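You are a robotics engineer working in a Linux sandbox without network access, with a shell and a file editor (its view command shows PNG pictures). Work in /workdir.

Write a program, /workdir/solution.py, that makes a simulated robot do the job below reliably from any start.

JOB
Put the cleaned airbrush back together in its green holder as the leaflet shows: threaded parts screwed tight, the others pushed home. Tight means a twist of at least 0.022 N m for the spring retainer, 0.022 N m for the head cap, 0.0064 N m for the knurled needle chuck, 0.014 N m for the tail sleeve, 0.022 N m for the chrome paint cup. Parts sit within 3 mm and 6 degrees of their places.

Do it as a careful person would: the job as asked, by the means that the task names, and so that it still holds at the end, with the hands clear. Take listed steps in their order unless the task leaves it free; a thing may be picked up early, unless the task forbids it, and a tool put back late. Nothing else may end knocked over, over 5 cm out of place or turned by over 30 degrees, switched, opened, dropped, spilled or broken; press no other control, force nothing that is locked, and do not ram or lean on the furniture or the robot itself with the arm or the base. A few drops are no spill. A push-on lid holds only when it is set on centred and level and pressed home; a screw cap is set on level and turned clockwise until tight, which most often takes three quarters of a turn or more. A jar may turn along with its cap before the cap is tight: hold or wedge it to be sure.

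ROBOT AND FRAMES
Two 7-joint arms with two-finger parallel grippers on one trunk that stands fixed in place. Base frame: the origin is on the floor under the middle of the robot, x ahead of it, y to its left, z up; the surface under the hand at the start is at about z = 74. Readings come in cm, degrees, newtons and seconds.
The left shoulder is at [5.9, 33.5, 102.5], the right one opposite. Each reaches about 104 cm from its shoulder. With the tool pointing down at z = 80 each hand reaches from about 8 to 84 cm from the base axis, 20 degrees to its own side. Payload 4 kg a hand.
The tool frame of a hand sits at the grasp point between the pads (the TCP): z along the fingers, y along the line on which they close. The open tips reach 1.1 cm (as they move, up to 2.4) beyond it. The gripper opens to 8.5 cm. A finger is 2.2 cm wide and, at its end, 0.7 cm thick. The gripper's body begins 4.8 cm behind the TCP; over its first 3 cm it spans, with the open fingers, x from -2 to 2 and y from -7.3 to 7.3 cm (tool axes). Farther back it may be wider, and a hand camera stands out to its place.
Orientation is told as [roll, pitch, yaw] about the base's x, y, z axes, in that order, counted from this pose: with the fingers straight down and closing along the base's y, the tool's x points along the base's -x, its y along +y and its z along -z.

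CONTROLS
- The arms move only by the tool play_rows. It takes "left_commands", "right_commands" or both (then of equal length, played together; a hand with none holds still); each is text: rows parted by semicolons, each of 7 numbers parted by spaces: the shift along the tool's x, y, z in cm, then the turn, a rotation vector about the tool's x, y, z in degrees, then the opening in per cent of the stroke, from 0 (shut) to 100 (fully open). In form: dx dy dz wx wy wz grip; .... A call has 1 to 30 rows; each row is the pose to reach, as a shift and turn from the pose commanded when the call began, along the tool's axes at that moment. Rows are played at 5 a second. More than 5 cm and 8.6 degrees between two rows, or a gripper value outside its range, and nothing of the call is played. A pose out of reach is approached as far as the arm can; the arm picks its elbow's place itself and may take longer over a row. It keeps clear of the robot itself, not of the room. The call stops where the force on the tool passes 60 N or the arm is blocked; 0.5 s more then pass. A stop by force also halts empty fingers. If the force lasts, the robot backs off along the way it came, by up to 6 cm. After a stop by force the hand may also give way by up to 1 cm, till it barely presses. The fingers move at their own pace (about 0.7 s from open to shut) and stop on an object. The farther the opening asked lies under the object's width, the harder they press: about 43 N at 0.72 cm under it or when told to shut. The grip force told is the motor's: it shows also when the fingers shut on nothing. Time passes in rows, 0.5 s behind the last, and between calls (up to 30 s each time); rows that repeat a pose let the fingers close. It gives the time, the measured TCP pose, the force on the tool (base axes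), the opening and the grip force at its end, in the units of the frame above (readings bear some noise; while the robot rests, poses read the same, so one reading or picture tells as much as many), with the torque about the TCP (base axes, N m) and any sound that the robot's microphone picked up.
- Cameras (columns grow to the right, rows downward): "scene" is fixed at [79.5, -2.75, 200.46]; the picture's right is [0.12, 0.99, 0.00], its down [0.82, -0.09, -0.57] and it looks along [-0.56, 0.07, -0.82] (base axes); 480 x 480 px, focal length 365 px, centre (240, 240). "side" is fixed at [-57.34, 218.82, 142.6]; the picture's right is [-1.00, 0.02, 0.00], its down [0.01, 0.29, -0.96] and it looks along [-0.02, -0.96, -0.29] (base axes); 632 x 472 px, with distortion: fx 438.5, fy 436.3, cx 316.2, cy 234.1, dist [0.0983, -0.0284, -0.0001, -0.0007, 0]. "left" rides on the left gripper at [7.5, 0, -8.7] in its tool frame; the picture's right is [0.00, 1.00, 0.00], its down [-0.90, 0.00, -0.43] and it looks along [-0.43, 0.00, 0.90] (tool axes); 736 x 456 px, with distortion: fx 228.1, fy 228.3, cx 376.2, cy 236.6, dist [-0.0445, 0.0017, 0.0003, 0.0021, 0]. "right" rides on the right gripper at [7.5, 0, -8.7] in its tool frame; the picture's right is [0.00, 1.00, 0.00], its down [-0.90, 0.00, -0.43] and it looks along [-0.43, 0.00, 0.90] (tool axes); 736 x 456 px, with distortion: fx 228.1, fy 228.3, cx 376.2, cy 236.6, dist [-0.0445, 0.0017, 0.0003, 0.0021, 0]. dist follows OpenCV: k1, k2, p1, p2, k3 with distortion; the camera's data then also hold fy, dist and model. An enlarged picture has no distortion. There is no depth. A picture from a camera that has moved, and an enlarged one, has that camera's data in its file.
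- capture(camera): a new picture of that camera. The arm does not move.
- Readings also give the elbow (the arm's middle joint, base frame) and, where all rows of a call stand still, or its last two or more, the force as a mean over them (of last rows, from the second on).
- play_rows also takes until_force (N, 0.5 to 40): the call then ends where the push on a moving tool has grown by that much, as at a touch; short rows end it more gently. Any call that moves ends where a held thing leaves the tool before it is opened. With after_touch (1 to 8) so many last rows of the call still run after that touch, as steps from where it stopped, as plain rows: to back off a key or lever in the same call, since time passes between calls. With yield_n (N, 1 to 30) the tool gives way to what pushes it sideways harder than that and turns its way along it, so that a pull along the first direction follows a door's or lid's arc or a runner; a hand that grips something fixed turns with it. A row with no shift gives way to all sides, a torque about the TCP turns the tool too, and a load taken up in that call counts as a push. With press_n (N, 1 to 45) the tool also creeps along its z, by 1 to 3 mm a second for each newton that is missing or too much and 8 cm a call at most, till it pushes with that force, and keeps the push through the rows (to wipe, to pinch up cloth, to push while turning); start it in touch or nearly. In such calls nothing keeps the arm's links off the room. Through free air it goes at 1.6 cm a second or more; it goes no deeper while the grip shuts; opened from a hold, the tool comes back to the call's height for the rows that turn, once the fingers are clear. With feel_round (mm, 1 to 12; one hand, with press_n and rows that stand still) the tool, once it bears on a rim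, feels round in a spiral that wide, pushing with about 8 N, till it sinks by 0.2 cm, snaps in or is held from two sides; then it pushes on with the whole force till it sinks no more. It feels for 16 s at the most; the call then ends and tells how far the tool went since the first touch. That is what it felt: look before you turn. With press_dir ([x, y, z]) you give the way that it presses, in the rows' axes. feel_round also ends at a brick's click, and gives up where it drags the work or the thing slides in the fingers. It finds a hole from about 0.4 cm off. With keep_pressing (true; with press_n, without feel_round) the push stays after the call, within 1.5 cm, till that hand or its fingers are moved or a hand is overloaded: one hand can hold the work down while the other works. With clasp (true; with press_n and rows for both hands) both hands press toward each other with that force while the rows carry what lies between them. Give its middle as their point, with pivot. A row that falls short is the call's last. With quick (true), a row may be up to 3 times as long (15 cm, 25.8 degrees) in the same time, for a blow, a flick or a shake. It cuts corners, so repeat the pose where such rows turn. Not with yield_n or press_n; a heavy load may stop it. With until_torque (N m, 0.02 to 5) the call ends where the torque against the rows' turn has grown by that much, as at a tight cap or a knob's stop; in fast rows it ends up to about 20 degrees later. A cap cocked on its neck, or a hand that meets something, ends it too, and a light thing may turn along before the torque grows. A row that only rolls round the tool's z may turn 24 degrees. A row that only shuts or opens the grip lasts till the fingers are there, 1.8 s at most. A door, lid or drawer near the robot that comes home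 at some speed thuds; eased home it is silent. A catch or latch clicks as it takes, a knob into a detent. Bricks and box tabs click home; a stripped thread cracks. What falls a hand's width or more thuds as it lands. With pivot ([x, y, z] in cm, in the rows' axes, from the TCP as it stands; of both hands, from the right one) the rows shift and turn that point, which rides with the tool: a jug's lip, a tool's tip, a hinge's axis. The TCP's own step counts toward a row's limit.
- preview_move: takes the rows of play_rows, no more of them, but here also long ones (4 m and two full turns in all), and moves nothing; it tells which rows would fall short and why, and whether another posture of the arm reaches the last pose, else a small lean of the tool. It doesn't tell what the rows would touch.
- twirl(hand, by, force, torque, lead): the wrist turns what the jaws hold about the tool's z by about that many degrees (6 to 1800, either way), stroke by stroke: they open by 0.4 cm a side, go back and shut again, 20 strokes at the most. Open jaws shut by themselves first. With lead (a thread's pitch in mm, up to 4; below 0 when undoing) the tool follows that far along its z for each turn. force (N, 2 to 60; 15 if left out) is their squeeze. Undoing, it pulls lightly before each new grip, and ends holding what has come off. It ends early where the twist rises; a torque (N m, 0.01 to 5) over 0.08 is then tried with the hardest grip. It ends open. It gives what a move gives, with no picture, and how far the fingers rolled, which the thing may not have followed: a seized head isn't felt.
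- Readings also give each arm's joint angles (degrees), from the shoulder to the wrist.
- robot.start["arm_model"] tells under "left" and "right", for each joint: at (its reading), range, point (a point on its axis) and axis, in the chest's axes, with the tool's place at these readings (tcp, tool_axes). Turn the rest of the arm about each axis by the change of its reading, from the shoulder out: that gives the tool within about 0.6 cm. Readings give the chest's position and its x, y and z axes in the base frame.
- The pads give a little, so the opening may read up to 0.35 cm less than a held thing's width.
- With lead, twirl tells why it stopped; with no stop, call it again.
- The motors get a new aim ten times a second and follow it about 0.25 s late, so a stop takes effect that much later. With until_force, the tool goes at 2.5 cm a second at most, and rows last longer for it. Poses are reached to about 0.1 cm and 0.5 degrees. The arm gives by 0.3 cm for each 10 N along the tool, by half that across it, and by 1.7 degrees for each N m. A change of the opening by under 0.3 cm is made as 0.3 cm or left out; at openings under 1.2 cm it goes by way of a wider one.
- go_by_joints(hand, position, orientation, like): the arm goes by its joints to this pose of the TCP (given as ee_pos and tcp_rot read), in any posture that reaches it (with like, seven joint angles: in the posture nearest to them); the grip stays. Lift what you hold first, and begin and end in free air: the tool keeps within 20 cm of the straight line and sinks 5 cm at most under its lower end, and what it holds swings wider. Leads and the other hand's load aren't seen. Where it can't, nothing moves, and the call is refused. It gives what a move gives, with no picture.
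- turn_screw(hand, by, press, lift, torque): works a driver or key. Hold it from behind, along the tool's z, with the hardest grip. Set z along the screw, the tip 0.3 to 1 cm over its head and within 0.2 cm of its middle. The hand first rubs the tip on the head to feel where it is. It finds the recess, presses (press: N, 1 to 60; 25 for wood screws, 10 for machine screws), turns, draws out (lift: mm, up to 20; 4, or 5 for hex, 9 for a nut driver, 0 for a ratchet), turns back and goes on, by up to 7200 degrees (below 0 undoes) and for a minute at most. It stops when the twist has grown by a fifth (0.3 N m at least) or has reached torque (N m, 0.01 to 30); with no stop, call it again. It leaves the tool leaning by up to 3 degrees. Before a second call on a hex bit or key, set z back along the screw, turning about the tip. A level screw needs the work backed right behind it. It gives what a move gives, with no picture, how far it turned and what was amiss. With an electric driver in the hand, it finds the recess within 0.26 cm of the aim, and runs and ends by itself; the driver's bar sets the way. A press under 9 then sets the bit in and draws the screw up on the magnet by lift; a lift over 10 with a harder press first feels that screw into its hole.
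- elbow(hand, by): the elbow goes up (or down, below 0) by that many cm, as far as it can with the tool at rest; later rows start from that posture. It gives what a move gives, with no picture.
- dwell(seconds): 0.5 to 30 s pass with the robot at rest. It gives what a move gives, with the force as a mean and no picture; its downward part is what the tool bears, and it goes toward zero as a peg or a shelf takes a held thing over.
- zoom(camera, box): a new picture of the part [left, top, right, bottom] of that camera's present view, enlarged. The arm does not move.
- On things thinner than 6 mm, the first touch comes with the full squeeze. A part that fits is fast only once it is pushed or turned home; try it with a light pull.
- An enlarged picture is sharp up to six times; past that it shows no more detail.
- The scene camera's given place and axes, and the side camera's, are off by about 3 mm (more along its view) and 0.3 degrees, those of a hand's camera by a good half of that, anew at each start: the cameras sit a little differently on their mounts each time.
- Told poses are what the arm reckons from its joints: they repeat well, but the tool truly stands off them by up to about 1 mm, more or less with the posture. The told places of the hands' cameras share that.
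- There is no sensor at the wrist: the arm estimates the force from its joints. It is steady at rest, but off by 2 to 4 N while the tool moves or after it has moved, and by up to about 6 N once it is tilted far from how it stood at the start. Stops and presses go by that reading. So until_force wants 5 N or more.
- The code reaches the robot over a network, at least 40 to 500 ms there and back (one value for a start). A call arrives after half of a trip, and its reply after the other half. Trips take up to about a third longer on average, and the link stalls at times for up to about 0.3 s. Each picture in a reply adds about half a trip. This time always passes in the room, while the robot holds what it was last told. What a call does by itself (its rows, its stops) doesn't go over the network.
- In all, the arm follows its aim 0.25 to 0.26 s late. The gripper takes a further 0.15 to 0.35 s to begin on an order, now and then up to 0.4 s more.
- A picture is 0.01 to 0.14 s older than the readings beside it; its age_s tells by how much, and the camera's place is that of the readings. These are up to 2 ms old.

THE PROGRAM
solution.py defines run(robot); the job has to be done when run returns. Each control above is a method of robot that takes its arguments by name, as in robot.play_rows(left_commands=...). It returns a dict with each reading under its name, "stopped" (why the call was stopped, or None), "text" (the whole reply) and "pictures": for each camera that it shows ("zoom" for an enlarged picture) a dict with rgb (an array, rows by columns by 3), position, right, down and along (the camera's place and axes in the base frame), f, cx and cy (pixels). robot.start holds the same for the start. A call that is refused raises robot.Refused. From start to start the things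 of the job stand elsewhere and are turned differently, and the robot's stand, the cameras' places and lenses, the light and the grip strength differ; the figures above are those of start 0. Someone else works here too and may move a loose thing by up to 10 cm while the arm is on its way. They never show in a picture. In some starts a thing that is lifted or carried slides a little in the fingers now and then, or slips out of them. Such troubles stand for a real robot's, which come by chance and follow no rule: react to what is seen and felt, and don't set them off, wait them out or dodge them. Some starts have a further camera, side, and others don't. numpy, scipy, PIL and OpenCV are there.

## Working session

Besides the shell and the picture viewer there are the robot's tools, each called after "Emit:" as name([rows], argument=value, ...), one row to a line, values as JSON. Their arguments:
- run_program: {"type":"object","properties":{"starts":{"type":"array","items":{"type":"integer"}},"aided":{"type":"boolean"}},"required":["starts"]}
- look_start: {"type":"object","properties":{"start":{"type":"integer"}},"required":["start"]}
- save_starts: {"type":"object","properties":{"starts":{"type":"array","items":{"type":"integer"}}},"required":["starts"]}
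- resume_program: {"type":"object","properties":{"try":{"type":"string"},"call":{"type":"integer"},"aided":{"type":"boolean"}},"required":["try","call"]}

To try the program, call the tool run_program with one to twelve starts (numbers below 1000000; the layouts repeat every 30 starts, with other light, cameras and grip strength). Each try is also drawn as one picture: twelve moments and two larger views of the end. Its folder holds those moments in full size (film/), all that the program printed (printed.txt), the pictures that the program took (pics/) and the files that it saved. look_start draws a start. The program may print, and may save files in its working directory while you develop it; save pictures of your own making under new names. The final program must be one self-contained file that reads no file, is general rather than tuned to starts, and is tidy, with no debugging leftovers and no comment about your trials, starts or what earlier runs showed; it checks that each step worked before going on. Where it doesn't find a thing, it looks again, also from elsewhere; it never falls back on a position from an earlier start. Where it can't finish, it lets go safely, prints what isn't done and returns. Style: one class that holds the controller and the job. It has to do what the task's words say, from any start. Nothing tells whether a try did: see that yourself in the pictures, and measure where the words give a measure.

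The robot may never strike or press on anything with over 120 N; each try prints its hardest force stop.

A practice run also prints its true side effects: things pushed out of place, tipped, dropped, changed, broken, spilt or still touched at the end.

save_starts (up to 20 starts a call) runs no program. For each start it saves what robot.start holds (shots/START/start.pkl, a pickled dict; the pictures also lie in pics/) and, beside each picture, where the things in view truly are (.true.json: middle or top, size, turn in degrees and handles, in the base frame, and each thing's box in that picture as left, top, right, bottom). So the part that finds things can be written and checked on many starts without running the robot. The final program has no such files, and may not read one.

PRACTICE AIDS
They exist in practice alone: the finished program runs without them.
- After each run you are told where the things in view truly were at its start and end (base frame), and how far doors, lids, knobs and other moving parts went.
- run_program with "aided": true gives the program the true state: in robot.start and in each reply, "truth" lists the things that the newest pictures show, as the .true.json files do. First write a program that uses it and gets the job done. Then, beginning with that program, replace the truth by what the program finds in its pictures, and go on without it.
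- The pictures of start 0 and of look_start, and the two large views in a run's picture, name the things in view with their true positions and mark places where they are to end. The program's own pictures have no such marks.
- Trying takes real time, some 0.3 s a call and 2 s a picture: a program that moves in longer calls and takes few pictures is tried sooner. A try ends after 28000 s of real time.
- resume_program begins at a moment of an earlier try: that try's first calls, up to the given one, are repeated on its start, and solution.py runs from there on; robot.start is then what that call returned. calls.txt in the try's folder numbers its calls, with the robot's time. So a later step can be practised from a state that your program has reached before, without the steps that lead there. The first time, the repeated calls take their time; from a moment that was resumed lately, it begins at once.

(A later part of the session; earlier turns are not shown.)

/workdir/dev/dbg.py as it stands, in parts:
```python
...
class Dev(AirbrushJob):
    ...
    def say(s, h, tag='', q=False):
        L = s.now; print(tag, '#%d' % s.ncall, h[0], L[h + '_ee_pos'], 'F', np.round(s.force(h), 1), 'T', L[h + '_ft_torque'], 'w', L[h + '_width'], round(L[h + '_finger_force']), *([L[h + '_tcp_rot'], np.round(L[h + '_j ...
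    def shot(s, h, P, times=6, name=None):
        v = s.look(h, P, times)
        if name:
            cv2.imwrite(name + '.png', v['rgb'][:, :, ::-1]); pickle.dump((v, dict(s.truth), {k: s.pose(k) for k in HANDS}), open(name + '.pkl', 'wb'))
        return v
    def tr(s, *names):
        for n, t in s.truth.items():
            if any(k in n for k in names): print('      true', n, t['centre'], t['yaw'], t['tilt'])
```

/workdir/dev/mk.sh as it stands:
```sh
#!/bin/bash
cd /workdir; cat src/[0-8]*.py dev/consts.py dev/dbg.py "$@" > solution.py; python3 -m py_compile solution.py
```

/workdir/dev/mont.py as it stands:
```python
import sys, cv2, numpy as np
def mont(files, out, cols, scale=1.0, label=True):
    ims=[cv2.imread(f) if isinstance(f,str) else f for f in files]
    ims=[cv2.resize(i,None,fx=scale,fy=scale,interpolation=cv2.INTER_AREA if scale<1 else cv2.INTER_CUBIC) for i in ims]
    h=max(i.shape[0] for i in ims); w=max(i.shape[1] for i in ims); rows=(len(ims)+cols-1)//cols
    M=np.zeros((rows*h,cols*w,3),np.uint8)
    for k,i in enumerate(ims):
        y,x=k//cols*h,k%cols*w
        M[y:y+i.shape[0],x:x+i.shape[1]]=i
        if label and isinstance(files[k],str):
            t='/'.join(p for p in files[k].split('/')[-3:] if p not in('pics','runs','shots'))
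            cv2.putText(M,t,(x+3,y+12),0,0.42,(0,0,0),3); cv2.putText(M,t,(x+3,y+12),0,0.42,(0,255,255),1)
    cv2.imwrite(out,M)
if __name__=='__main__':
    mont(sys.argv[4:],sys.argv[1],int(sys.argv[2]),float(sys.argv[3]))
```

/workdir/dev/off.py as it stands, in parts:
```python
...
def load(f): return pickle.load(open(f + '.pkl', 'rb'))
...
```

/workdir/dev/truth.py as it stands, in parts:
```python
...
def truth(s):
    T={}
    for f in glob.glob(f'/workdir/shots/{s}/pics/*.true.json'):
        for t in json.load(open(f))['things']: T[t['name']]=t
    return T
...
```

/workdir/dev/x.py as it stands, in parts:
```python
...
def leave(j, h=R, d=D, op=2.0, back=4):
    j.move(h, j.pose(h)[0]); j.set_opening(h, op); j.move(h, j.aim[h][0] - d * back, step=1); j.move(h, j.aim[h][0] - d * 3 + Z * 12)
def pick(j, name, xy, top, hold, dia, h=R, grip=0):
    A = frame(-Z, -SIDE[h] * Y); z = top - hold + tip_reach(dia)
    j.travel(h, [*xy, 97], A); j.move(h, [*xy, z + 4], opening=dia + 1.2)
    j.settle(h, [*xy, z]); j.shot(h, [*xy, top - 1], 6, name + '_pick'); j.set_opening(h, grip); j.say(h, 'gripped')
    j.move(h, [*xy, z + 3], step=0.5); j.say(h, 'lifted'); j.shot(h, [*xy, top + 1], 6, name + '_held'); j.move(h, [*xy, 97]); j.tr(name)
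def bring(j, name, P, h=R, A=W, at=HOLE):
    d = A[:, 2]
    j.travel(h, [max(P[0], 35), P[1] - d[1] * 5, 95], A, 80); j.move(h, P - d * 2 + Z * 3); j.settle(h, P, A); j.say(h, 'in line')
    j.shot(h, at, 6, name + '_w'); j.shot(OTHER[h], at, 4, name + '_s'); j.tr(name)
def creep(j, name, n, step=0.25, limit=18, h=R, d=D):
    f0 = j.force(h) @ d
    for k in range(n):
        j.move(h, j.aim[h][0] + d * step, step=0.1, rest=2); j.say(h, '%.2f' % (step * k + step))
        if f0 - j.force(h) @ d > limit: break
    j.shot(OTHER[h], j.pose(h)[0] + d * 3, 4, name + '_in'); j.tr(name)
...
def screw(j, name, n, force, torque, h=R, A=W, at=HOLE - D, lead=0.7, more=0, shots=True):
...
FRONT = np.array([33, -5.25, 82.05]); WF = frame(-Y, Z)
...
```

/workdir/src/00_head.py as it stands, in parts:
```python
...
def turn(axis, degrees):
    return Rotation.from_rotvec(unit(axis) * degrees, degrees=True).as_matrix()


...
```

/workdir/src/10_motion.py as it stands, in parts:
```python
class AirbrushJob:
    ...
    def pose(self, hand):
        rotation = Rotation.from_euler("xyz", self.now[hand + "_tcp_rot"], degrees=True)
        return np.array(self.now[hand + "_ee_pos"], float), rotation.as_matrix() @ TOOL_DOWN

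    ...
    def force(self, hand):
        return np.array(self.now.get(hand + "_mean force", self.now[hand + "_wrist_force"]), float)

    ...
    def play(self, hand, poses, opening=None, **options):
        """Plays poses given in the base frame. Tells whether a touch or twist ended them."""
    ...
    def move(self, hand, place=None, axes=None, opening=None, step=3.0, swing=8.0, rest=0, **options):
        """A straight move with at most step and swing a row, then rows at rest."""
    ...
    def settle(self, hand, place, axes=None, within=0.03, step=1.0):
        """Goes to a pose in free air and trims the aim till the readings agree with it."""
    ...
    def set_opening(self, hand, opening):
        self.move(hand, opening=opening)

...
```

Emit:
resume_program(try="runs/036_start7", call=611, aided=true)

```text
start 7: the program ran to its end; ended at 1179 s after 32 calls; force stops 0; side effects: ab body is still touched; ab trigger is still touched; ab nozzle is still touched; picture: runs/037_start7/film.png
truly, at the start (base frame, cm): airbrush holder middle [43.0, -11.5, 78.5], turned -90.0 degrees; bare airbrush barrel middle [32.7, -11.8, 75.5], turned 0.0 degrees; return spring middle [46.5, -23.0, 77.0], turned -90.0 degrees; trigger button middle [32.5, -23.0, 77.1], turned -90.0 degrees; needle tube middle [39.5, -23.0, 77.1], turned -90.0 degrees; spring retainer middle [32.5, -30.0, 76.9], turned -90.0 degrees; brass nozzle middle [36.0, 0.0, 77.3], turned -90.0 degrees; head cap middle [44.0, 0.0, 77.2], turned -90.0 degrees; long needle middle [39.5, -36.9, 80.8], turned -90.0 degrees; knurled needle chuck middle [39.5, -30.0, 77.1], turned -90.0 degrees; tail sleeve middle [46.5, -30.0, 77.7], turned -90.0 degrees; chrome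 paint cup middle [41.3, 6.8, 76.0], turned 75.0 degrees; paint cup lid middle [53.5, -14.4, 75.8], turned -143.0 degrees; airbrush board middle [42.0, -11.5, 76.7], turned -90.0 degrees; airbrush leaflet middle [70.2, -2.8, 87.3], turned -98.0 degrees; orange t-shirt middle [67.3, -65.2, 77.6], its own corners (two of the hem, then the upper outer ends) [[67.8, -73.1, 74.5], [66.9, -65.9, 74.5], [77.1, -60.2, 74.5], [59.6, -70.7, 74.5]], the middle of its top edge [69.6, -56.8, 74.9], 21% lying open
truly, at the end (base frame, cm): airbrush holder middle [32.9, -10.7, 78.5], turned -91.0 degrees; bare airbrush barrel middle [32.8, -10.3, 80.6], turned 166.0 degrees; trigger button middle [32.8, -10.7, 83.3], turned -91.0 degrees; needle tube middle [32.8, -13.4, 82.1], turned -144.0 degrees; spring retainer middle [32.8, -13.9, 82.1], turned -2.0 degrees; brass nozzle middle [32.8, -5.6, 81.9], turned 95.0 degrees; head cap middle [43.9, -0.3, 77.2], turned -90.0 degrees; knurled needle chuck middle [39.4, -30.3, 77.1], turned -90.0 degrees; tail sleeve middle [46.4, -30.3, 77.7], turned -90.0 degrees; chrome paint cup middle [41.1, 6.5, 76.1], turned 78.0 degrees; paint cup lid middle [53.4, -14.7, 75.8], turned -143.0 degrees; airbrush board middle [41.9, -11.8, 76.7], turned -90.0 degrees; airbrush leaflet middle [70.2, -2.8, 87.3], turned -98.0 degrees
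ready #7 l [33.23, -1.72, 81.9] F [3.7 6.  1.5] T [0.6, -0.01, -0.76] w 0.0 35
in 0 #8 l [33.25, -1.85, 81.89] F [3.1 6.6 1.2] T [0.64, 0.04, -0.71] w 0.0 35
      true brass nozzle [32.9, -5.2, 82.0] 113.0 94
in 1 #9 l [33.24, -1.96, 81.89] F [2.8 7.8 1.1] T [0.53, 0.03, -0.68] w 0.0 36
      true brass nozzle [32.9, -5.2, 82.0] 114.0 94
in 2 #11 l [33.23, -2.08, 81.83] F [ 2.8  9.8 -0.6] T [0.32, 0.03, -0.74] w 0.0 35
      true brass nozzle [32.9, -5.3, 81.9] 114.0 94
in 3 #12 l [33.23, -2.11, 81.82] F [ 2.8 11.5  0.2] T [0.32, 0.01, -0.8] w 0.0 35
      true brass nozzle [32.9, -5.4, 81.9] 113.0 94
in 4 #14 l [33.24, -2.12, 81.81] F [ 2.6 14.2  0.8] T [0.29, 0.02, -0.82] w 0.0 35
      true brass nozzle [32.9, -5.4, 81.9] 111.0 94
in 5 #15 l [33.28, -2.15, 81.8] F [ 2.4 17.9  0.4] T [0.39, 0.01, -0.78] w 0.0 35
      true brass nozzle [32.9, -5.4, 81.9] 107.0 95
in 6 #17 l [33.32, -2.17, 81.79] F [ 1.8 20.7  0.8] T [0.36, 0.01, -0.7] w 0.0 35
      true brass nozzle [33.0, -5.4, 81.9] 105.0 96
in 7 #18 l [33.43, -2.28, 81.78] F [ 2.  20.4  0.3] T [0.3, -0.01, -0.61] w 0.0 35
      true brass nozzle [33.0, -5.4, 81.9] 101.0 96
in 8 #20 l [33.42, -2.37, 81.76] F [ 2.1 21.4  0.8] T [0.28, -0.01, -0.6] w 0.0 35
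      true brass nozzle [33.0, -5.4, 81.9] 101.0 96
in 9 #21 l [33.42, -2.42, 81.75] F [ 2.2 23.5  1.4] T [0.32, -0.03, -0.65] w 0.0 35
      true brass nozzle [33.0, -5.4, 81.9] 100.0 97
in 10 #23 l [33.5, -2.73, 81.78] F [ 5.2 21.   2.4] T [0.46, 0.03, -0.88] w 0.0 35
      true brass nozzle [32.8, -5.5, 82.0] 113.0 94
in 11 #24 l [33.5, -2.74, 81.77] F [ 5.1 24.9  2.2] T [0.41, 0.03, -0.92] w 0.0 35
      true brass nozzle [32.8, -5.5, 82.0] 112.0 94
in 12 #26 l [33.5, -2.76, 81.75] F [ 4.9 27.3  2.2] T [0.42, 0.03, -0.95] w 0.0 35
      true brass nozzle [32.8, -5.5, 81.9] 107.0 95
in 13 #27 l [33.5, -2.79, 81.7] F [ 4.4 29.   2.1] T [0.44, 0.06, -0.92] w 0.0 35
      true brass nozzle [32.8, -5.5, 81.9] 101.0 97
in 14 #29 l [33.52, -2.84, 81.68] F [ 4.7 31.2  1.8] T [0.46, 0.03, -1.02] w 0.0 35
      true brass nozzle [32.8, -5.6, 81.9] 98.0 98
in 15 #30 l [33.55, -2.88, 81.64] F [ 4.2 33.5  1.9] T [0.47, 0.03, -1.0] w 0.0 35
      true brass nozzle [32.8, -5.6, 81.9] 95.0 99
      true bare airbrush barrel [32.8, -10.3, 80.6] 164.0 90
      true brass nozzle [32.8, -5.6, 81.9] 95.0 99
```

```bash
cd /workdir; python3 - <<'E'
import cv2,sys,glob
sys.path.insert(0,'dev')
from mont import mont
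ims=[cv2.imread(f)[50:400,250:500] for f in sorted(glob.glob('runs/037_start7/[abz]*.png'))]
mont(ims,'v/a.png',5,0.9)
E
```

```text
(no output)
```

View /workdir/v/a.png

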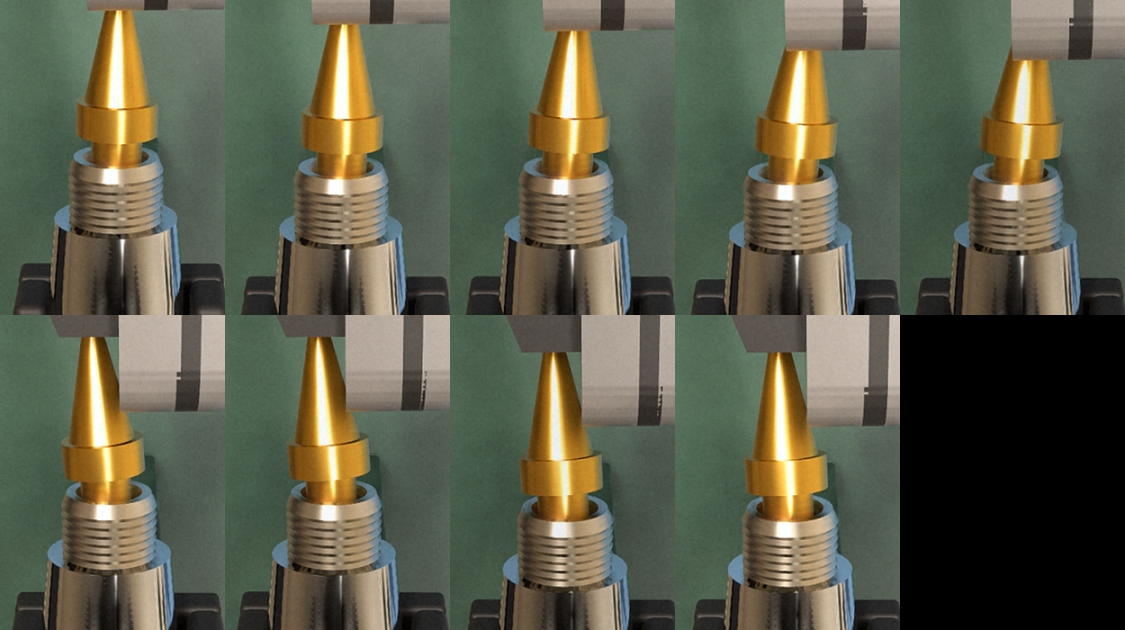

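```bash
cd /workdir; cat > dev/e1.py <<'E'
def run(robot):
    j = Dev(robot); j.opening = {L: 0.3, R: 0}
    j.move(L, j.aim[L][0] + Y * 0.25, step=0.3, rest=2); j.say(L, 'eased'); j.shot(R, FRONT - Y * 0.5, 6, 'a0')
    j.aim[L] = (j.pose(L)[0], WF); j.set_opening(L, 1.3); j.settle(L, j.pose(L)[0] + Y * 0.22, WF); j.say(L, 'open'); j.shot(R, FRONT - Y * 0.5, 6, 'a1')
    f0 = j.force(L)[1]
    j.set_opening(L, 0); j.say(L, 'regripped'); j.shot(R, FRONT - Y * 0.5, 6, 'a2')
    j.move(L, j.aim[L][0] - Y * 0.55, step=0.1, rest=2); j.say(L, 'in')
    for k in range(6):
        j.play(L, [(j.aim[L][0], turn(Y, a) @ WF) for a in (8, 8, 0, -8, -8, 0) * 3 + (0, 0)])
        j.say(L, 'rolled'); j.tr('nozzle')
        j.shot(R, FRONT - Y * 0.5, 6, 'b%d' % k)
        if j.sounds: break
        j.move(L, j.aim[L][0] - Y * 0.1, step=0.1, rest=2)
        if j.sounds: break
    j.tr('nozzle', 'barrel')
    j.move(L, j.pose(L)[0] + Y * 0.2, rest=1); j.set_opening(L, 1.6); j.move(L, j.aim[L][0] + Y * 2.0, step=0.5); j.shot(R, FRONT - Y * 0.5, 6, 'z'); j.tr('nozzle', 'barrel')
E
dev/mk.sh dev/x.py dev/e1.py
```

```text
(no output)
```

Emit:
resume_program(try="runs/033_start7", call=550, aided=true)

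```text
start 7: the program ran to its end; ended at 1126 s after 33 calls; force stops 0; side effects: ab body is still touched; picture: runs/038_start7/film.png
truly, at the start (base frame, cm): airbrush holder middle [43.0, -11.5, 78.5], turned -90.0 degrees; bare airbrush barrel middle [32.7, -11.8, 75.5], turned 0.0 degrees; return spring middle [46.5, -23.0, 77.0], turned -90.0 degrees; trigger button middle [32.5, -23.0, 77.1], turned -90.0 degrees; needle tube middle [39.5, -23.0, 77.1], turned -90.0 degrees; spring retainer middle [32.5, -30.0, 76.9], turned -90.0 degrees; brass nozzle middle [36.0, 0.0, 77.3], turned -90.0 degrees; head cap middle [44.0, 0.0, 77.2], turned -90.0 degrees; long needle middle [39.5, -36.9, 80.8], turned -90.0 degrees; knurled needle chuck middle [39.5, -30.0, 77.1], turned -90.0 degrees; tail sleeve middle [46.5, -30.0, 77.7], turned -90.0 degrees; chrome paint cup middle [41.3, 6.8, 76.0], turned 75.0 degrees; paint cup lid middle [53.5, -14.4, 75.8], turned -143.0 degrees; airbrush board middle [42.0, -11.5, 76.7], turned -90.0 degrees; airbrush leaflet middle [70.2, -2.8, 87.3], turned -98.0 degrees; orange t-shirt middle [67.3, -65.2, 77.6], its own corners (two of the hem, then the upper outer ends) [[67.8, -73.1, 74.5], [66.9, -65.9, 74.5], [77.1, -60.2, 74.5], [59.6, -70.7, 74.5]], the middle of its top edge [69.6, -56.8, 74.9], 21% lying open
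truly, at the end (base frame, cm): airbrush holder middle [32.9, -10.3, 78.5], turned -91.0 degrees; bare airbrush barrel middle [32.9, -9.8, 80.6], turned -138.0 degrees; trigger button middle [32.9, -10.3, 83.3], turned -91.0 degrees; needle tube middle [32.9, -12.9, 82.1], turned 138.0 degrees; spring retainer middle [32.9, -13.5, 82.1], turned 4.0 degrees; brass nozzle middle [32.9, -5.1, 82.1], turned 3.0 degrees; head cap middle [43.9, -0.2, 77.2], turned -90.0 degrees; knurled needle chuck middle [39.4, -30.2, 77.1], turned -90.0 degrees; tail sleeve middle [46.4, -30.2, 77.7], turned -90.0 degrees; chrome paint cup middle [41.2, 6.7, 76.1], turned 78.0 degrees; paint cup lid middle [53.4, -14.6, 75.8], turned -143.0 degrees; airbrush board middle [41.9, -11.7, 76.7], turned -90.0 degrees; airbrush leaflet middle [70.2, -2.8, 87.3], turned -98.0 degrees
eased #1 l [33.03, -3.3, 82.03] F [-0.5 18.5  1.6] T [0.63, -0.08, -0.72] w 0.68 40
open #7 l [33.11, -3.63, 82.11] F [3.1 6.1 0.6] T [0.46, 0.12, -0.76] w 1.27 0
regripped #9 l [32.95, -3.63, 82.14] F [0.5 6.8 0.6] T [0.36, 0.16, -0.66] w 0.81 44
in #11 l [32.98, -3.75, 82.12] F [-1.5 17.3  2.1] T [0.27, 0.11, -0.84] w 0.81 43
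rolled #12 l [32.94, -3.9, 82.07] F [-0.8 15.2  2.5] T [0.62, 0.02, -0.81] w 0.81 44
      true brass nozzle [33.0, -5.1, 82.1] 50.0 91
rolled #15 l [32.95, -3.92, 82.07] F [-0.9 16.   0.6] T [0.34, -0.04, -0.75] w 0.81 44
      true brass nozzle [33.0, -5.1, 82.1] 31.0 91
rolled #18 l [32.98, -3.93, 82.07] F [-1.1 19.3  1.9] T [0.33, -0.09, -0.9] w 0.81 44
      true brass nozzle [33.0, -5.1, 82.1] 20.0 90
rolled #21 l [32.96, -3.95, 82.06] F [ 0.3 18.6  1.1] T [0.45, -0.02, -0.87] w 0.81 44
      true brass nozzle [33.0, -5.2, 82.1] 10.0 90
rolled #24 l [32.98, -3.98, 82.06] F [-1.8 21.9  2. ] T [0.35, -0.16, -0.84] w 0.81 44
      true brass nozzle [33.0, -5.2, 82.1] -6.0 90
rolled #27 l [32.96, -4.01, 82.05] F [ 0.5 23.4  2.2] T [0.25, -0.1, -1.08] w 0.81 44
      true brass nozzle [33.0, -5.2, 82.1] -18.0 90
      true bare airbrush barrel [32.9, -9.9, 80.7] -78.0 91
      true brass nozzle [33.0, -5.3, 82.1] -21.0 90
      true bare airbrush barrel [32.9, -9.8, 80.6] -137.0 90
      true brass nozzle [32.9, -5.1, 82.1] 3.0 90
```

```bash
cd /workdir; python3 - <<'E'
import cv2,sys,glob
sys.path.insert(0,'dev')
from mont import mont
ims=[cv2.imread(f)[50:400,250:500] for f in sorted(glob.glob('runs/038_start7/[abz]*.png'))]
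mont(ims,'v/a.png',5,0.9)
E
```

```text
(no output)
```

View /workdir/v/a.png

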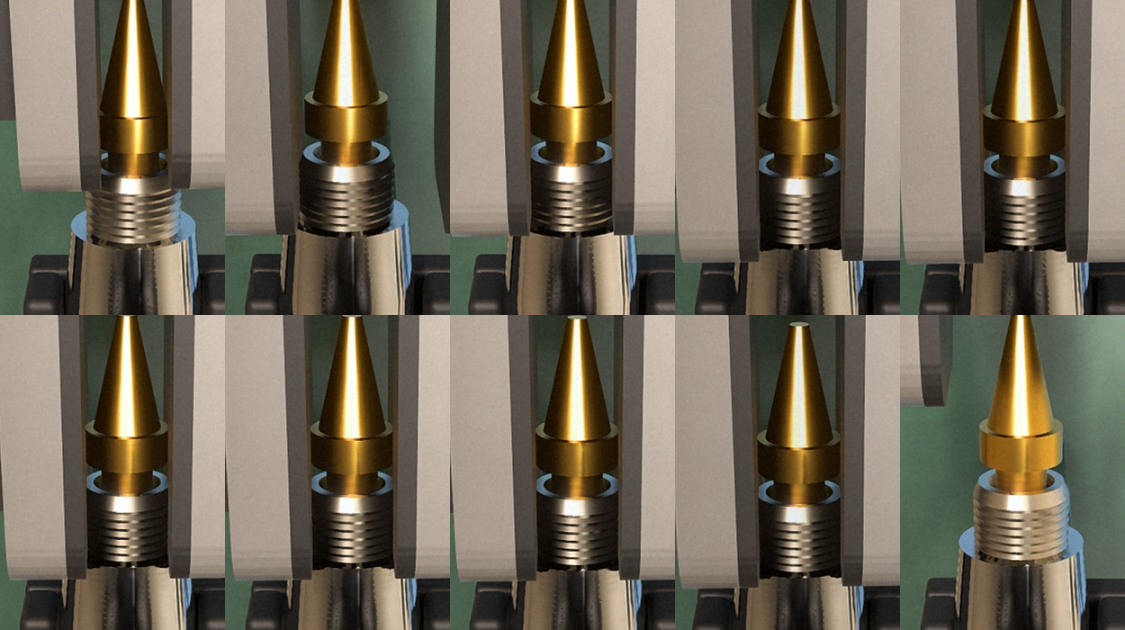

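```bash
cd /workdir; python3 - <<'E'
s=open('dev/e1.py').read()
s=s.replace("j.aim[L][0] + Y * 0.25, step=0.3","j.aim[L][0] + Y * 0.9, step=0.3").replace("j.aim[L] = (j.pose(L)[0], WF); j.set_opening(L, 1.3); j.settle(L, j.pose(L)[0] + Y * 0.22, WF)","P = j.pose(L)[0]; j.set_opening(L, 1.3); j.settle(L, P + Y * 0.2, WF)")
s=s.replace("j.move(L, j.pose(L)[0] + Y * 0.2, rest=1)","j.move(L, j.aim[L][0] + Y * 0.8, rest=1)")
open('dev/e1.py','w').write(s)
E
dev/mk.sh dev/x.py dev/e1.py
```

```text
(no output)
```

Emit:
resume_program(try="runs/033_start7", call=550, aided=true)

```text
start 7: the program ran to its end; ended at 1091 s after 17 calls; force stops 0; side effects: ab body is still touched; picture: runs/039_start7/film.png
truly, at the start (base frame, cm): airbrush holder middle [43.0, -11.5, 78.5], turned -90.0 degrees; bare airbrush barrel middle [32.7, -11.8, 75.5], turned 0.0 degrees; return spring middle [46.5, -23.0, 77.0], turned -90.0 degrees; trigger button middle [32.5, -23.0, 77.1], turned -90.0 degrees; needle tube middle [39.5, -23.0, 77.1], turned -90.0 degrees; spring retainer middle [32.5, -30.0, 76.9], turned -90.0 degrees; brass nozzle middle [36.0, 0.0, 77.3], turned -90.0 degrees; head cap middle [44.0, 0.0, 77.2], turned -90.0 degrees; long needle middle [39.5, -36.9, 80.8], turned -90.0 degrees; knurled needle chuck middle [39.5, -30.0, 77.1], turned -90.0 degrees; tail sleeve middle [46.5, -30.0, 77.7], turned -90.0 degrees; chrome paint cup middle [41.3, 6.8, 76.0], turned 75.0 degrees; paint cup lid middle [53.5, -14.4, 75.8], turned -143.0 degrees; airbrush board middle [42.0, -11.5, 76.7], turned -90.0 degrees; airbrush leaflet middle [70.2, -2.8, 87.3], turned -98.0 degrees; orange t-shirt middle [67.3, -65.2, 77.6], its own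 corners (two of the hem, then the upper outer ends) [[67.8, -73.1, 74.5], [66.9, -65.9, 74.5], [77.1, -60.2, 74.5], [59.6, -70.7, 74.5]], the middle of its top edge [69.6, -56.8, 74.9], 21% lying open
truly, at the end (base frame, cm): airbrush holder middle [32.9, -10.1, 78.5], turned -91.0 degrees; bare airbrush barrel middle [32.9, -9.6, 80.6], turned 167.0 degrees; trigger button middle [32.9, -10.1, 83.3], turned -91.0 degrees; needle tube middle [32.9, -12.7, 82.1], turned -158.0 degrees; spring retainer middle [32.9, -13.3, 82.1], turned -2.0 degrees; brass nozzle middle [32.9, -5.0, 82.0], turned 54.0 degrees; head cap middle [43.9, -0.1, 77.2], turned -90.0 degrees; knurled needle chuck middle [39.4, -30.1, 77.1], turned -90.0 degrees; tail sleeve middle [46.4, -30.1, 77.7], turned -90.0 degrees; chrome paint cup middle [41.2, 6.7, 76.1], turned 77.0 degrees; paint cup lid middle [53.4, -14.6, 75.8], turned -143.0 degrees; airbrush board middle [41.9, -11.6, 76.7], turned -90.0 degrees; airbrush leaflet middle [70.2, -2.8, 87.3], turned -98.0 degrees
eased #1 l [32.97, -3.18, 82.02] F [ 0.5  6.7 -0.6] T [0.63, -0.09, -0.72] w 0.68 39
open #7 l [32.97, -2.97, 82.03] F [3.9 6.2 0.4] T [0.35, -0.15, -0.87] w 1.27 0
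regripped #9 l [32.94, -2.98, 82.03] F [3.1 6.5 0.6] T [0.43, -0.12, -0.89] w 0.68 44
in #11 l [32.96, -3.06, 82.03] F [ 1.3 18.8  3.1] T [0.42, -0.13, -1.02] w 0.68 43
   >> 12 heard: snap
rolled #12 l [32.97, -3.15, 82.06] F [ 0.5 16.3  2.8] T [0.55, -0.04, -0.65] w 0.68 44
      true brass nozzle [33.0, -5.2, 82.0] 56.0 91
      true bare airbrush barrel [32.9, -9.8, 80.6] 178.0 90
      true brass nozzle [33.0, -5.2, 82.0] 56.0 91
      true bare airbrush barrel [32.9, -9.6, 80.6] 167.0 90
      true brass nozzle [32.9, -5.0, 82.0] 54.0 91
```

```bash
cd /workdir; python3 - <<'E'
import cv2,sys,glob
sys.path.insert(0,'dev')
from mont import mont
ims=[cv2.imread(f)[50:400,250:500] for f in sorted(glob.glob('runs/039_start7/[abz]*.png'))]
mont(ims,'v/a.png',5,0.9)
E
```

```text
(no output)
```

View /workdir/v/a.png

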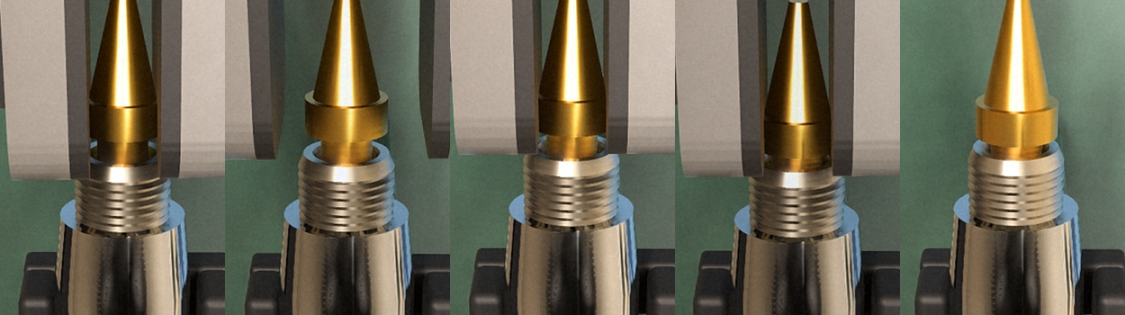

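```bash
cd /workdir; tail -1 runs/039_start7/calls.txt; cat > dev/e1.py <<'E'
def run(robot):
    j = Dev(robot); j.opening = {L: 1.6, R: 0}
    leave(j, L, -Y, 2.0, 1)
    pick(j, 'cap', (43.9, -0.1), 78.4, 1.8, 1.2, L)
    F = np.array([32.9, -5.5, 82.03])
    bring(j, 'cap', F + Y * 4.5, L, WF, F)
    creep(j, 'cap', 9, 0.25, 5, L, -Y)
    screw(j, 'head cap', 45, 12, 0.04, L, WF, F, shots=False)
    j.shot(R, F, 6, 'z'); j.tr('cap', 'barrel')
E
dev/mk.sh dev/x.py dev/e1.py
```

```text
567 1091.1 s zoom
```

Emit:
resume_program(try="runs/039_start7", call=567, aided=true)

```text
start 7: the program ran to its end; ended at 1328 s after 74 calls; force stops 0; side effects: ab body is still touched; picture: runs/040_start7/film.png
truly, at the start (base frame, cm): airbrush holder middle [43.0, -11.5, 78.5], turned -90.0 degrees; bare airbrush barrel middle [32.7, -11.8, 75.5], turned 0.0 degrees; return spring middle [46.5, -23.0, 77.0], turned -90.0 degrees; trigger button middle [32.5, -23.0, 77.1], turned -90.0 degrees; needle tube middle [39.5, -23.0, 77.1], turned -90.0 degrees; spring retainer middle [32.5, -30.0, 76.9], turned -90.0 degrees; brass nozzle middle [36.0, 0.0, 77.3], turned -90.0 degrees; head cap middle [44.0, 0.0, 77.2], turned -90.0 degrees; long needle middle [39.5, -36.9, 80.8], turned -90.0 degrees; knurled needle chuck middle [39.5, -30.0, 77.1], turned -90.0 degrees; tail sleeve middle [46.5, -30.0, 77.7], turned -90.0 degrees; chrome paint cup middle [41.3, 6.8, 76.0], turned 75.0 degrees; paint cup lid middle [53.5, -14.4, 75.8], turned -143.0 degrees; airbrush board middle [42.0, -11.5, 76.7], turned -90.0 degrees; airbrush leaflet middle [70.2, -2.8, 87.3], turned -98.0 degrees; orange t-shirt middle [67.3, -65.2, 77.6], its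 own corners (two of the hem, then the upper outer ends) [[67.8, -73.1, 74.5], [66.9, -65.9, 74.5], [77.1, -60.2, 74.5], [59.6, -70.7, 74.5]], the middle of its top edge [69.6, -56.8, 74.9], 21% lying open
truly, at the end (base frame, cm): airbrush holder middle [32.8, -9.9, 78.5], turned -91.0 degrees; bare airbrush barrel middle [32.8, -9.4, 80.6], turned 146.0 degrees; trigger button middle [32.8, -9.9, 83.3], turned -91.0 degrees; needle tube middle [32.8, -12.5, 82.1], turned -161.0 degrees; spring retainer middle [32.8, -13.1, 82.1], turned -3.0 degrees; brass nozzle middle [32.8, -4.9, 82.0], turned 179.0 degrees; head cap middle [32.8, -4.7, 82.0], turned 0.0 degrees; knurled needle chuck middle [39.4, -30.0, 77.1], turned -90.0 degrees; tail sleeve middle [46.3, -30.0, 77.7], turned -90.0 degrees; chrome paint cup middle [41.1, 6.9, 76.1], turned 79.0 degrees; paint cup lid middle [53.3, -14.4, 75.8], turned -143.0 degrees; airbrush board middle [41.8, -11.5, 76.7], turned -90.0 degrees; airbrush leaflet middle [70.2, -2.8, 87.3], turned -98.0 degrees
.5 0.9] T [0.42, 0.0, -0.73] w 1.15 44
2.00 #35 l [32.86, -2.91, 82.04] F [1.9 8.2 0.8] T [0.37, 0.03, -0.83] w 1.15 44
2.25 #36 l [32.89, -3.01, 82.04] F [ 0.6 13.4  1.6] T [0.33, -0.03, -0.75] w 1.15 44
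      true head cap [32.9, -4.7, 82.0] 95.0 90
   >> 39 fingers rolled: 60.0 | strokes: 1
    0 dt 6.6 roll 30 [32.82, -3.24, 82.1] 1.95 [32.8, -4.6, 82.0] 180.0
   >> 41 fingers rolled: 60.0 | strokes: 1
    1 dt 6.6 roll 30 [32.82, -3.21, 82.09] 1.92 [32.8, -4.6, 82.0] 180.0
   >> 43 fingers rolled: 60.0 | strokes: 1
    2 dt 6.6 roll 30 [32.83, -3.27, 82.05] 1.95 [32.8, -4.7, 82.0] -172.0
   >> 45 fingers rolled: 60.0 | strokes: 1
    3 dt 6.9 roll 30 [32.81, -3.23, 82.05] 1.95 [32.8, -4.7, 82.0] 0.0
   >> 47 fingers rolled: 60.0 | strokes: 1
    4 dt 6.6 roll 30 [32.8, -3.29, 82.1] 1.89 [32.8, -4.7, 82.0] 0.0
   >> 49 fingers rolled: 60.0 | strokes: 1
    5 dt 6.6 roll 30 [32.78, -3.31, 82.09] 1.95 [32.8, -4.7, 82.0] 21.0
   >> 51 fingers rolled: 60.0 | strokes: 1
    6 dt 6.9 roll 30 [32.82, -3.34, 82.06] 1.95 [32.8, -4.7, 82.0] 180.0
   >> 53 fingers rolled: 60.0 | strokes: 1
    7 dt 6.9 roll 30 [32.8, -3.36, 82.07] 1.89 [32.8, -4.7, 82.0] 180.0
   >> 55 fingers rolled: 60.0 | strokes: 1
    8 dt 6.8 roll 30 [32.82, -3.32, 82.03] 1.95 [32.8, -4.7, 82.0] -163.0
   >> 57 fingers rolled: 60.0 | strokes: 1
    9 dt 6.8 roll 30 [32.81, -3.38, 82.04] 1.95 [32.8, -4.7, 82.0] 0.0
   >> 59 fingers rolled: 60.0 | strokes: 1
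    10 dt 6.8 roll 30 [32.83, -3.36, 82.03] 1.89 [32.8, -4.7, 82.0] 0.0
   >> 61 fingers rolled: 60.0 | strokes: 1
    11 dt 6.6 roll 30 [32.84, -3.38, 82.02] 1.95 [32.8, -4.7, 82.0] 39.0
   >> 63 fingers rolled: 60.0 | strokes: 1
    12 dt 6.6 roll 30 [32.8, -3.37, 82.04] 1.95 [32.8, -4.7, 82.0] 180.0
   >> 65 fingers rolled: 60.0 | strokes: 1
    13 dt 7.8 roll 30 [32.79, -3.41, 82.06] 1.89 [32.8, -4.7, 82.0] -180.0
   >> 67 fingers rolled: 60.0 | strokes: 1
    14 dt 7.8 roll 30 [32.81, -3.36, 82.05] 1.95 [32.8, -4.7, 82.0] -173.0
   >> 69 fingers rolled: 60.0 | strokes: 1
    15 dt 7.8 roll 30 [32.78, -3.4, 82.1] 1.95 [32.8, -4.7, 82.0] 0.0
   >> 71 fingers rolled: 60.0 | strokes: 1
    16 dt 8.6 roll 30 [32.83, -3.41, 82.07] 1.89 [32.8, -4.7, 82.0] 0.0
   >> 73 fingers rolled: 28.0 | strokes: 2 | stopped: the twist at the wrist rose to the torque asked for
    17 dt 14.6 roll -19 [32.83, -3.43, 82.11] 2.01 [32.8, -4.7, 82.0] 0.0
      true bare airbrush barrel [32.8, -9.4, 80.6] 147.0 90
      true head cap [32.8, -4.7, 82.0] 0.0 90
```

```bash
cd /workdir; python3 - <<'E'
import cv2,sys,glob
sys.path.insert(0,'dev')
from mont import mont
ims=[cv2.imread(f'runs/040_start7/{n}.png')[:,200:540] for n in ('cap_w','cap_s','cap_in','z')]
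mont(ims,'v/a.png',4,1)
E
head -32 runs/040_start7/printed.txt | cut -c1-140
```

```text
gripped #16 l [43.9, -0.08, 79.0] F [ 0.4 -0.2  0.8] T [0.11, 0.13, -0.1] w 1.15 44
lifted #17 l [43.92, -0.1, 82.06] F [ 0.3 -0.4  0.5] T [0.3, 0.13, -0.21] w 1.15 44
      true head cap [44.0, -0.1, 95.3] -90.0 0
in line #25 l [32.89, -1.02, 82.03] F [3.1 6.5 0.2] T [0.24, -0.03, -0.58] w 1.15 44
      true head cap [32.9, -2.7, 82.0] -74.0 90
0.25 #28 l [32.87, -1.23, 82.05] F [2.8 7.2 0.9] T [0.48, -0.05, -0.59] w 1.15 44
0.50 #29 l [32.86, -1.45, 82.06] F [3.2 6.6 0.3] T [0.48, -0.06, -0.67] w 1.15 43
0.75 #30 l [32.91, -1.75, 82.04] F [3.2 6.  2.3] T [0.65, -0.09, -0.65] w 1.15 44
1.00 #31 l [32.89, -1.97, 82.03] F [2.9 7.2 0.8] T [0.36, -0.05, -0.57] w 1.15 44
1.25 #32 l [32.91, -2.25, 82.03] F [3.7 8.  0.2] T [0.35, -0.01, -0.69] w 1.15 44
1.50 #33 l [32.92, -2.45, 82.02] F [4.  6.3 1.2] T [0.48, 0.02, -0.74] w 1.15 44
1.75 #34 l [32.92, -2.69, 82.04] F [2.5 8.5 0.9] T [0.42, 0.0, -0.73] w 1.15 44
2.00 #35 l [32.86, -2.91, 82.04] F [1.9 8.2 0.8] T [0.37, 0.03, -0.83] w 1.15 44
2.25 #36 l [32.89, -3.01, 82.04] F [ 0.6 13.4  1.6] T [0.33, -0.03, -0.75] w 1.15 44
      true head cap [32.9, -4.7, 82.0] 95.0 90
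   >> 39 fingers rolled: 60.0 | strokes: 1
    0 dt 6.6 roll 30 [32.82, -3.24, 82.1] 1.95 [32.8, -4.6, 82.0] 180.0
   >> 41 fingers rolled: 60.0 | strokes: 1
    1 dt 6.6 roll 30 [32.82, -3.21, 82.09] 1.92 [32.8, -4.6, 82.0] 180.0
   >> 43 fingers rolled: 60.0 | strokes: 1
    2 dt 6.6 roll 30 [32.83, -3.27, 82.05] 1.95 [32.8, -4.7, 82.0] -172.0
   >> 45 fingers rolled: 60.0 | strokes: 1
    3 dt 6.9 roll 30 [32.81, -3.23, 82.05] 1.95 [32.8, -4.7, 82.0] 0.0
   >> 47 fingers rolled: 60.0 | strokes: 1
    4 dt 6.6 roll 30 [32.8, -3.29, 82.1] 1.89 [32.8, -4.7, 82.0] 0.0
   >> 49 fingers rolled: 60.0 | strokes: 1
    5 dt 6.6 roll 30 [32.78, -3.31, 82.09] 1.95 [32.8, -4.7, 82.0] 21.0
   >> 51 fingers rolled: 60.0 | strokes: 1
    6 dt 6.9 roll 30 [32.82, -3.34, 82.06] 1.95 [32.8, -4.7, 82.0] 180.0
   >> 53 fingers rolled: 60.0 | strokes: 1
    7 dt 6.9 roll 30 [32.8, -3.36, 82.07] 1.89 [32.8, -4.7, 82.0] 180.0
   >> 55 fingers rolled: 60.0 | strokes: 1
```

View /workdir/v/a.png

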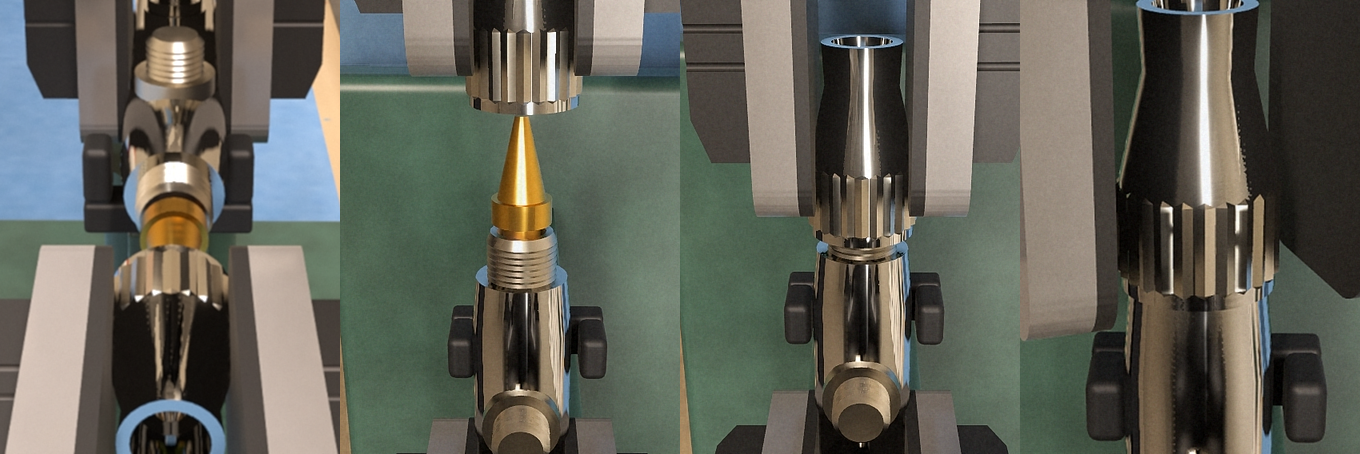

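```bash
cd /workdir; grep -n "holder" runs/012_start7/solution.py | tail -5; sed -n '/^def run/,$p' runs/012_start7/solution.py | cut -c1-220 | head -30; python3 - <<'E'
import json,glob,numpy as np
for s in range(20):
    T={}
    for f in glob.glob(f'shots/{s}/pics/*.true.json'):
        d=json.load(open(f)); 
        for t in (d if isinstance(d,list) else d.get('things',[])): T[t['name']]=t
    b=T['airbrush board']; c=np.array(b['centre'][:2])
    out=[]
    for n,t in T.items():
        if any(k in n for k in ('barrel','spring','trigger','needle','nozzle','head cap','tail','board','leaflet')): continue
        p=np.array(t['centre'][:2])-c
        out.append(f"{n.split()[-1]}({p[0]:.0f},{p[1]:.0f}|{t['yaw']:.0f})" + (f"{t['size']}" if not any(k in n for k in('holder','cup')) and 'size' in t else ''))
    print(s,c,b['yaw'],' '.join(out))
E
```

```text
1:"""Puts the airbrush back together in its holder, in the order of the leaflet.
296:    j.shot(R, [32.5,-9.5,82], 4); j.tr('holder', 'barrel', 'trigger')
def run(robot):
    j = Dev(robot); L, R = 'left', 'right'
    j.set_opening(R, 3.5); j.move(R, [43, -11.5, 90]); j.move(L, [48, 15, 100]); j.travel(L, [45, 20, 102], frame(-Z, X))
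    j.settle(R, [43.0, -11.2, 81.1]); j.set_opening(R, 0); j.say(R, 'tube gripped')
    j.move(R, [43, -11.2, 81.8], step=0.3); j.move(R, [32.5, -9.2, 81.8], step=1.0); j.move(R, [32.5, -9.2, 81.0], step=0.2, rest=2); j.set_opening(R, 3.5); j.move(R, [32.5, -9.2, 98])
    j.shot(R, [32.5,-9.5,82], 4); j.tr('holder', 'barrel', 'trigger')
    j.travel(R, [39.5, -23, 97], frame(-Z, Y)); j.say(R, 'over tube', 1)
    j.travel(L, [32.5, -9.0, 97], frame(-Z, -Y)); j.move(L, [32.5, -9.0, 88], opening=3); j.settle(L, [32.5, -9.0, 83.9]); j.say(L, 'steady'); j.set_opening(L, 0); j.say(L, 'steady', 1)
    j.move(R, [39.5, -23, 86], opening=2); j.settle(R, [39.5, -23, 80.7]); j.shot(R, [39.5, -23, 78], 6, 'a_pick'); j.set_opening(R, 0); j.say(R, 'gripped'); j.shot(R, [39.5, -23, 78], 6, 'b_picked')
    j.move(R, [39.5, -23, 83], step=0.5); j.move(R, [39.5, -23, 97]); 
    W = frame(Y, Z)
    j.travel(R, [38, -20, 96], W, 80); j.say(R, 'level', 1)
    j.move(R, [32.5, -20, 90]); j.settle(R, [32.5, -18.8, 82.05]); j.say(R, 'in line', 1)
    j.shot(R, [32.5, -13, 82], 6, 'c_line_r'); j.shot(L, [32.5, -13.5, 82], 5, 'd_line_l'); j.tr('barrel', 'tube')
    j.settle(R, [32.5, -18.8, 82.05], frame(Y, -X)); j.say(R, 'rolled', 1)
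    j.shot(R, [32.5, -13, 82], 6, 'e_line_r'); j.shot(L, [32.5, -13.5, 82], 5, 'f_line_l'); j.tr('barrel', 'tube')
    j.settle(R, [32.5, -18.8, 82.05], W); j.say(R, 'back', 1)Traceback (most recent call last):
  File "<stdin>", line 7, in <module>
KeyError: 'airbrush board'
```

```bash
cd /workdir; ls shots/0/pics; head -c 700 shots/0/pics/*scene*.true.json; cat dev/truth.py | head -20
```

```text
000_left.json
000_left.png
000_left.true.json
000_right.json
000_right.png
000_right.true.json
000_scene.json
000_scene.png
000_scene.true.json
000_side.json
000_side.png
000_side.true.json
{"time_s": 0.0, "things": [{"name": "airbrush holder", "centre": [44.7, -6.0, 78.5], "size": [11.0, 7.6, 7.3], "yaw": -172.0, "tilt": 0, "foot_top_z": [74.9, 82.2], "box": [204, 348, 233, 386]}, {"name": "bare airbrush barrel", "centre": [32.7, -6.8, 75.5], "size": [4.1, 1.3, 7.0], "yaw": 0.0, "tilt": 89, "foot_top_z": [74.7, 76.3], "box": [203, 327, 224, 340]}, {"name": "return spring", "centre": [46.5, -18.0, 77.0], "size": [0.8, 0.8, 1.4], "yaw": -90.0, "tilt": 0, "foot_top_z": [76.3, 77.7]}, {"name": "trigger button", "centre": [32.5, -18.0, 77.1], "size": [1.2, 1.2, 2.0], "yaw": -90.0, "tilt": 0, "foot_top_z": [76.1, 78.1]}, {"name": "needle tube", "centre": [39.5, -18.0, 77.1], "size":import json,glob,numpy as np
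def truth(s):
    T={}
    for f in glob.glob(f'/workdir/shots/{s}/pics/*.true.json'):
        for t in json.load(open(f))['things']: T[t['name']]=t
    return T
if __name__=='__main__':
  import pickle
  for s in range(20):
    T=truth(s); st=pickle.load(open(f'/workdir/shots/{s}/start.pkl','rb'))
    print(s, list(st['pictures']), st['left_ee_pos'], st['right_ee_pos'])
    for n in ['airbrush board','airbrush holder','bare airbrush barrel','chrome paint cup','paint cup lid','long needle','trigger button','head cap','airbrush leaflet']:
        if n in T: t=T[n]; print('    ',n[-8:],t['centre'],t['yaw'],t['tilt'],t['foot_top_z'], t['size'] if 'board' in n else '',end=';')
    print(); print('     other',[(n,T[n]['centre']) for n in T if not any(k in n for k in ['airbrush','needle','spring','trigger','nozzle','head cap','tail','paint cup'])])
```

```bash
cd /workdir; python3 - <<'E'
import sys,numpy as np
sys.path.insert(0,'dev')
from truth import truth
for s in range(20):
    T=truth(s)
    b=T.get('airbrush board')
    if b is None: print(s,'no board',list(T)); continue
    c=np.array(b['centre'][:2])
    out=[]
    for n,t in T.items():
        if any(k in n for k in ('barrel','spring','trigger','needle','nozzle','head cap','tail','board','leaflet')): continue
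        p=np.array(t['centre'][:2])-c
        out.append(f"{n.split()[-1]}({p[0]:.0f},{p[1]:.0f}|{t.get('yaw',0):.0f})" + (f"{[round(x) for x in t['size']]}" if not any(k in n for k in('holder','cup')) and 'size' in t else ''))
    print(s,c,b['yaw'],' '.join(out))
E
python3 dev/mont.py v/a.png 3 1 shots/{0,5,16}/pics/000_scene.png
```

```text
0 no board ['airbrush holder', 'bare airbrush barrel', 'return spring', 'trigger button', 'needle tube', 'spring retainer', 'brass nozzle', 'head cap', 'long needle', 'knurled needle chuck', 'tail sleeve', 'chrome paint cup', 'paint cup lid', 'airbrush leaflet', 'orange t-shirt', 'shirt basket']
1 [40.   3.5] -91.0 holder(2,-2|-165) cup(-2,13|-126) lid(-12,13|-146)
2 [46.6 -3.7] -90.0 holder(4,-3|-44) cup(12,12|-101) lid(9,20|-109)
3 [42.   8.5] -90.0 holder(4,0|168) cup(-12,-7|19) lid(-16,8|-92)
4 [42.  -6.5] -90.0 holder(5,0|28) cup(-12,23|140) lid(-17,14|67)
5 [52.  -6.5] -90.0 holder(3,-0|-68) cup(8,13|-111) lid(-5,20|-154)
6 [49.8  5.6] -90.0 holder(2,-2|-45) cup(-6,24|-107) lid(-10,-7|20)
7 [ 42.  -11.5] -90.0 holder(1,0|-90) cup(-1,18|75) lid(12,-3|-143) t-shirt(25,-54|0)
8 no board ['airbrush holder', 'bare airbrush barrel', 'return spring', 'trigger button', 'needle tube', 'spring retainer', 'brass nozzle', 'head cap', 'long needle', 'knurled needle chuck', 'tail sleeve', 'chrome paint cup', 'paint cup lid', 'orange t-shirt', 'airbrush leaflet', 'shirt basket']
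9 [52.  -1.5] -90.0 holder(6,-1|45) cup(12,15|162) lid(-14,10|-136)
10 [42.  -1.5] -90.0 holder(4,-2|93) cup(-4,25|126) lid(-18,14|173)
11 [50.4 -3.2] -91.0 holder(-0,3|179) cup(-3,13|-129) lid(0,21|-80)
12 [52.  -6.5] -90.0 holder(4,1|-131) cup(-13,-11|-36) lid(-14,10|173)
13 [41.4  4.3] -89.0 holder(1,0|-89) cup(7,18|26) lid(-12,15|-178)
14 [41.  -0.6] -88.0 holder(7,2|-30) cup(-2,18|142) lid(-12,24|25)
15 [47.   3.5] -90.0 holder(1,-2|14) cup(9,23|136) lid(11,-7|-144)
16 [ 40.2 -10.3] -93.0 holder(3,2|132) cup(10,-8|134) lid(11,23|-57)
17 [52.   3.5] -90.0 holder(2,-2|-168) cup(7,20|168) lid(-1,22|50)
18 [56.9  0.6] -90.0 holder(2,1|-77) cup(8,21|-170) lid(-3,18|-17)
19 [45.9  1.6] -89.0 holder(5,2|-39) cup(-10,21|104) lid(-13,8|-10)
```

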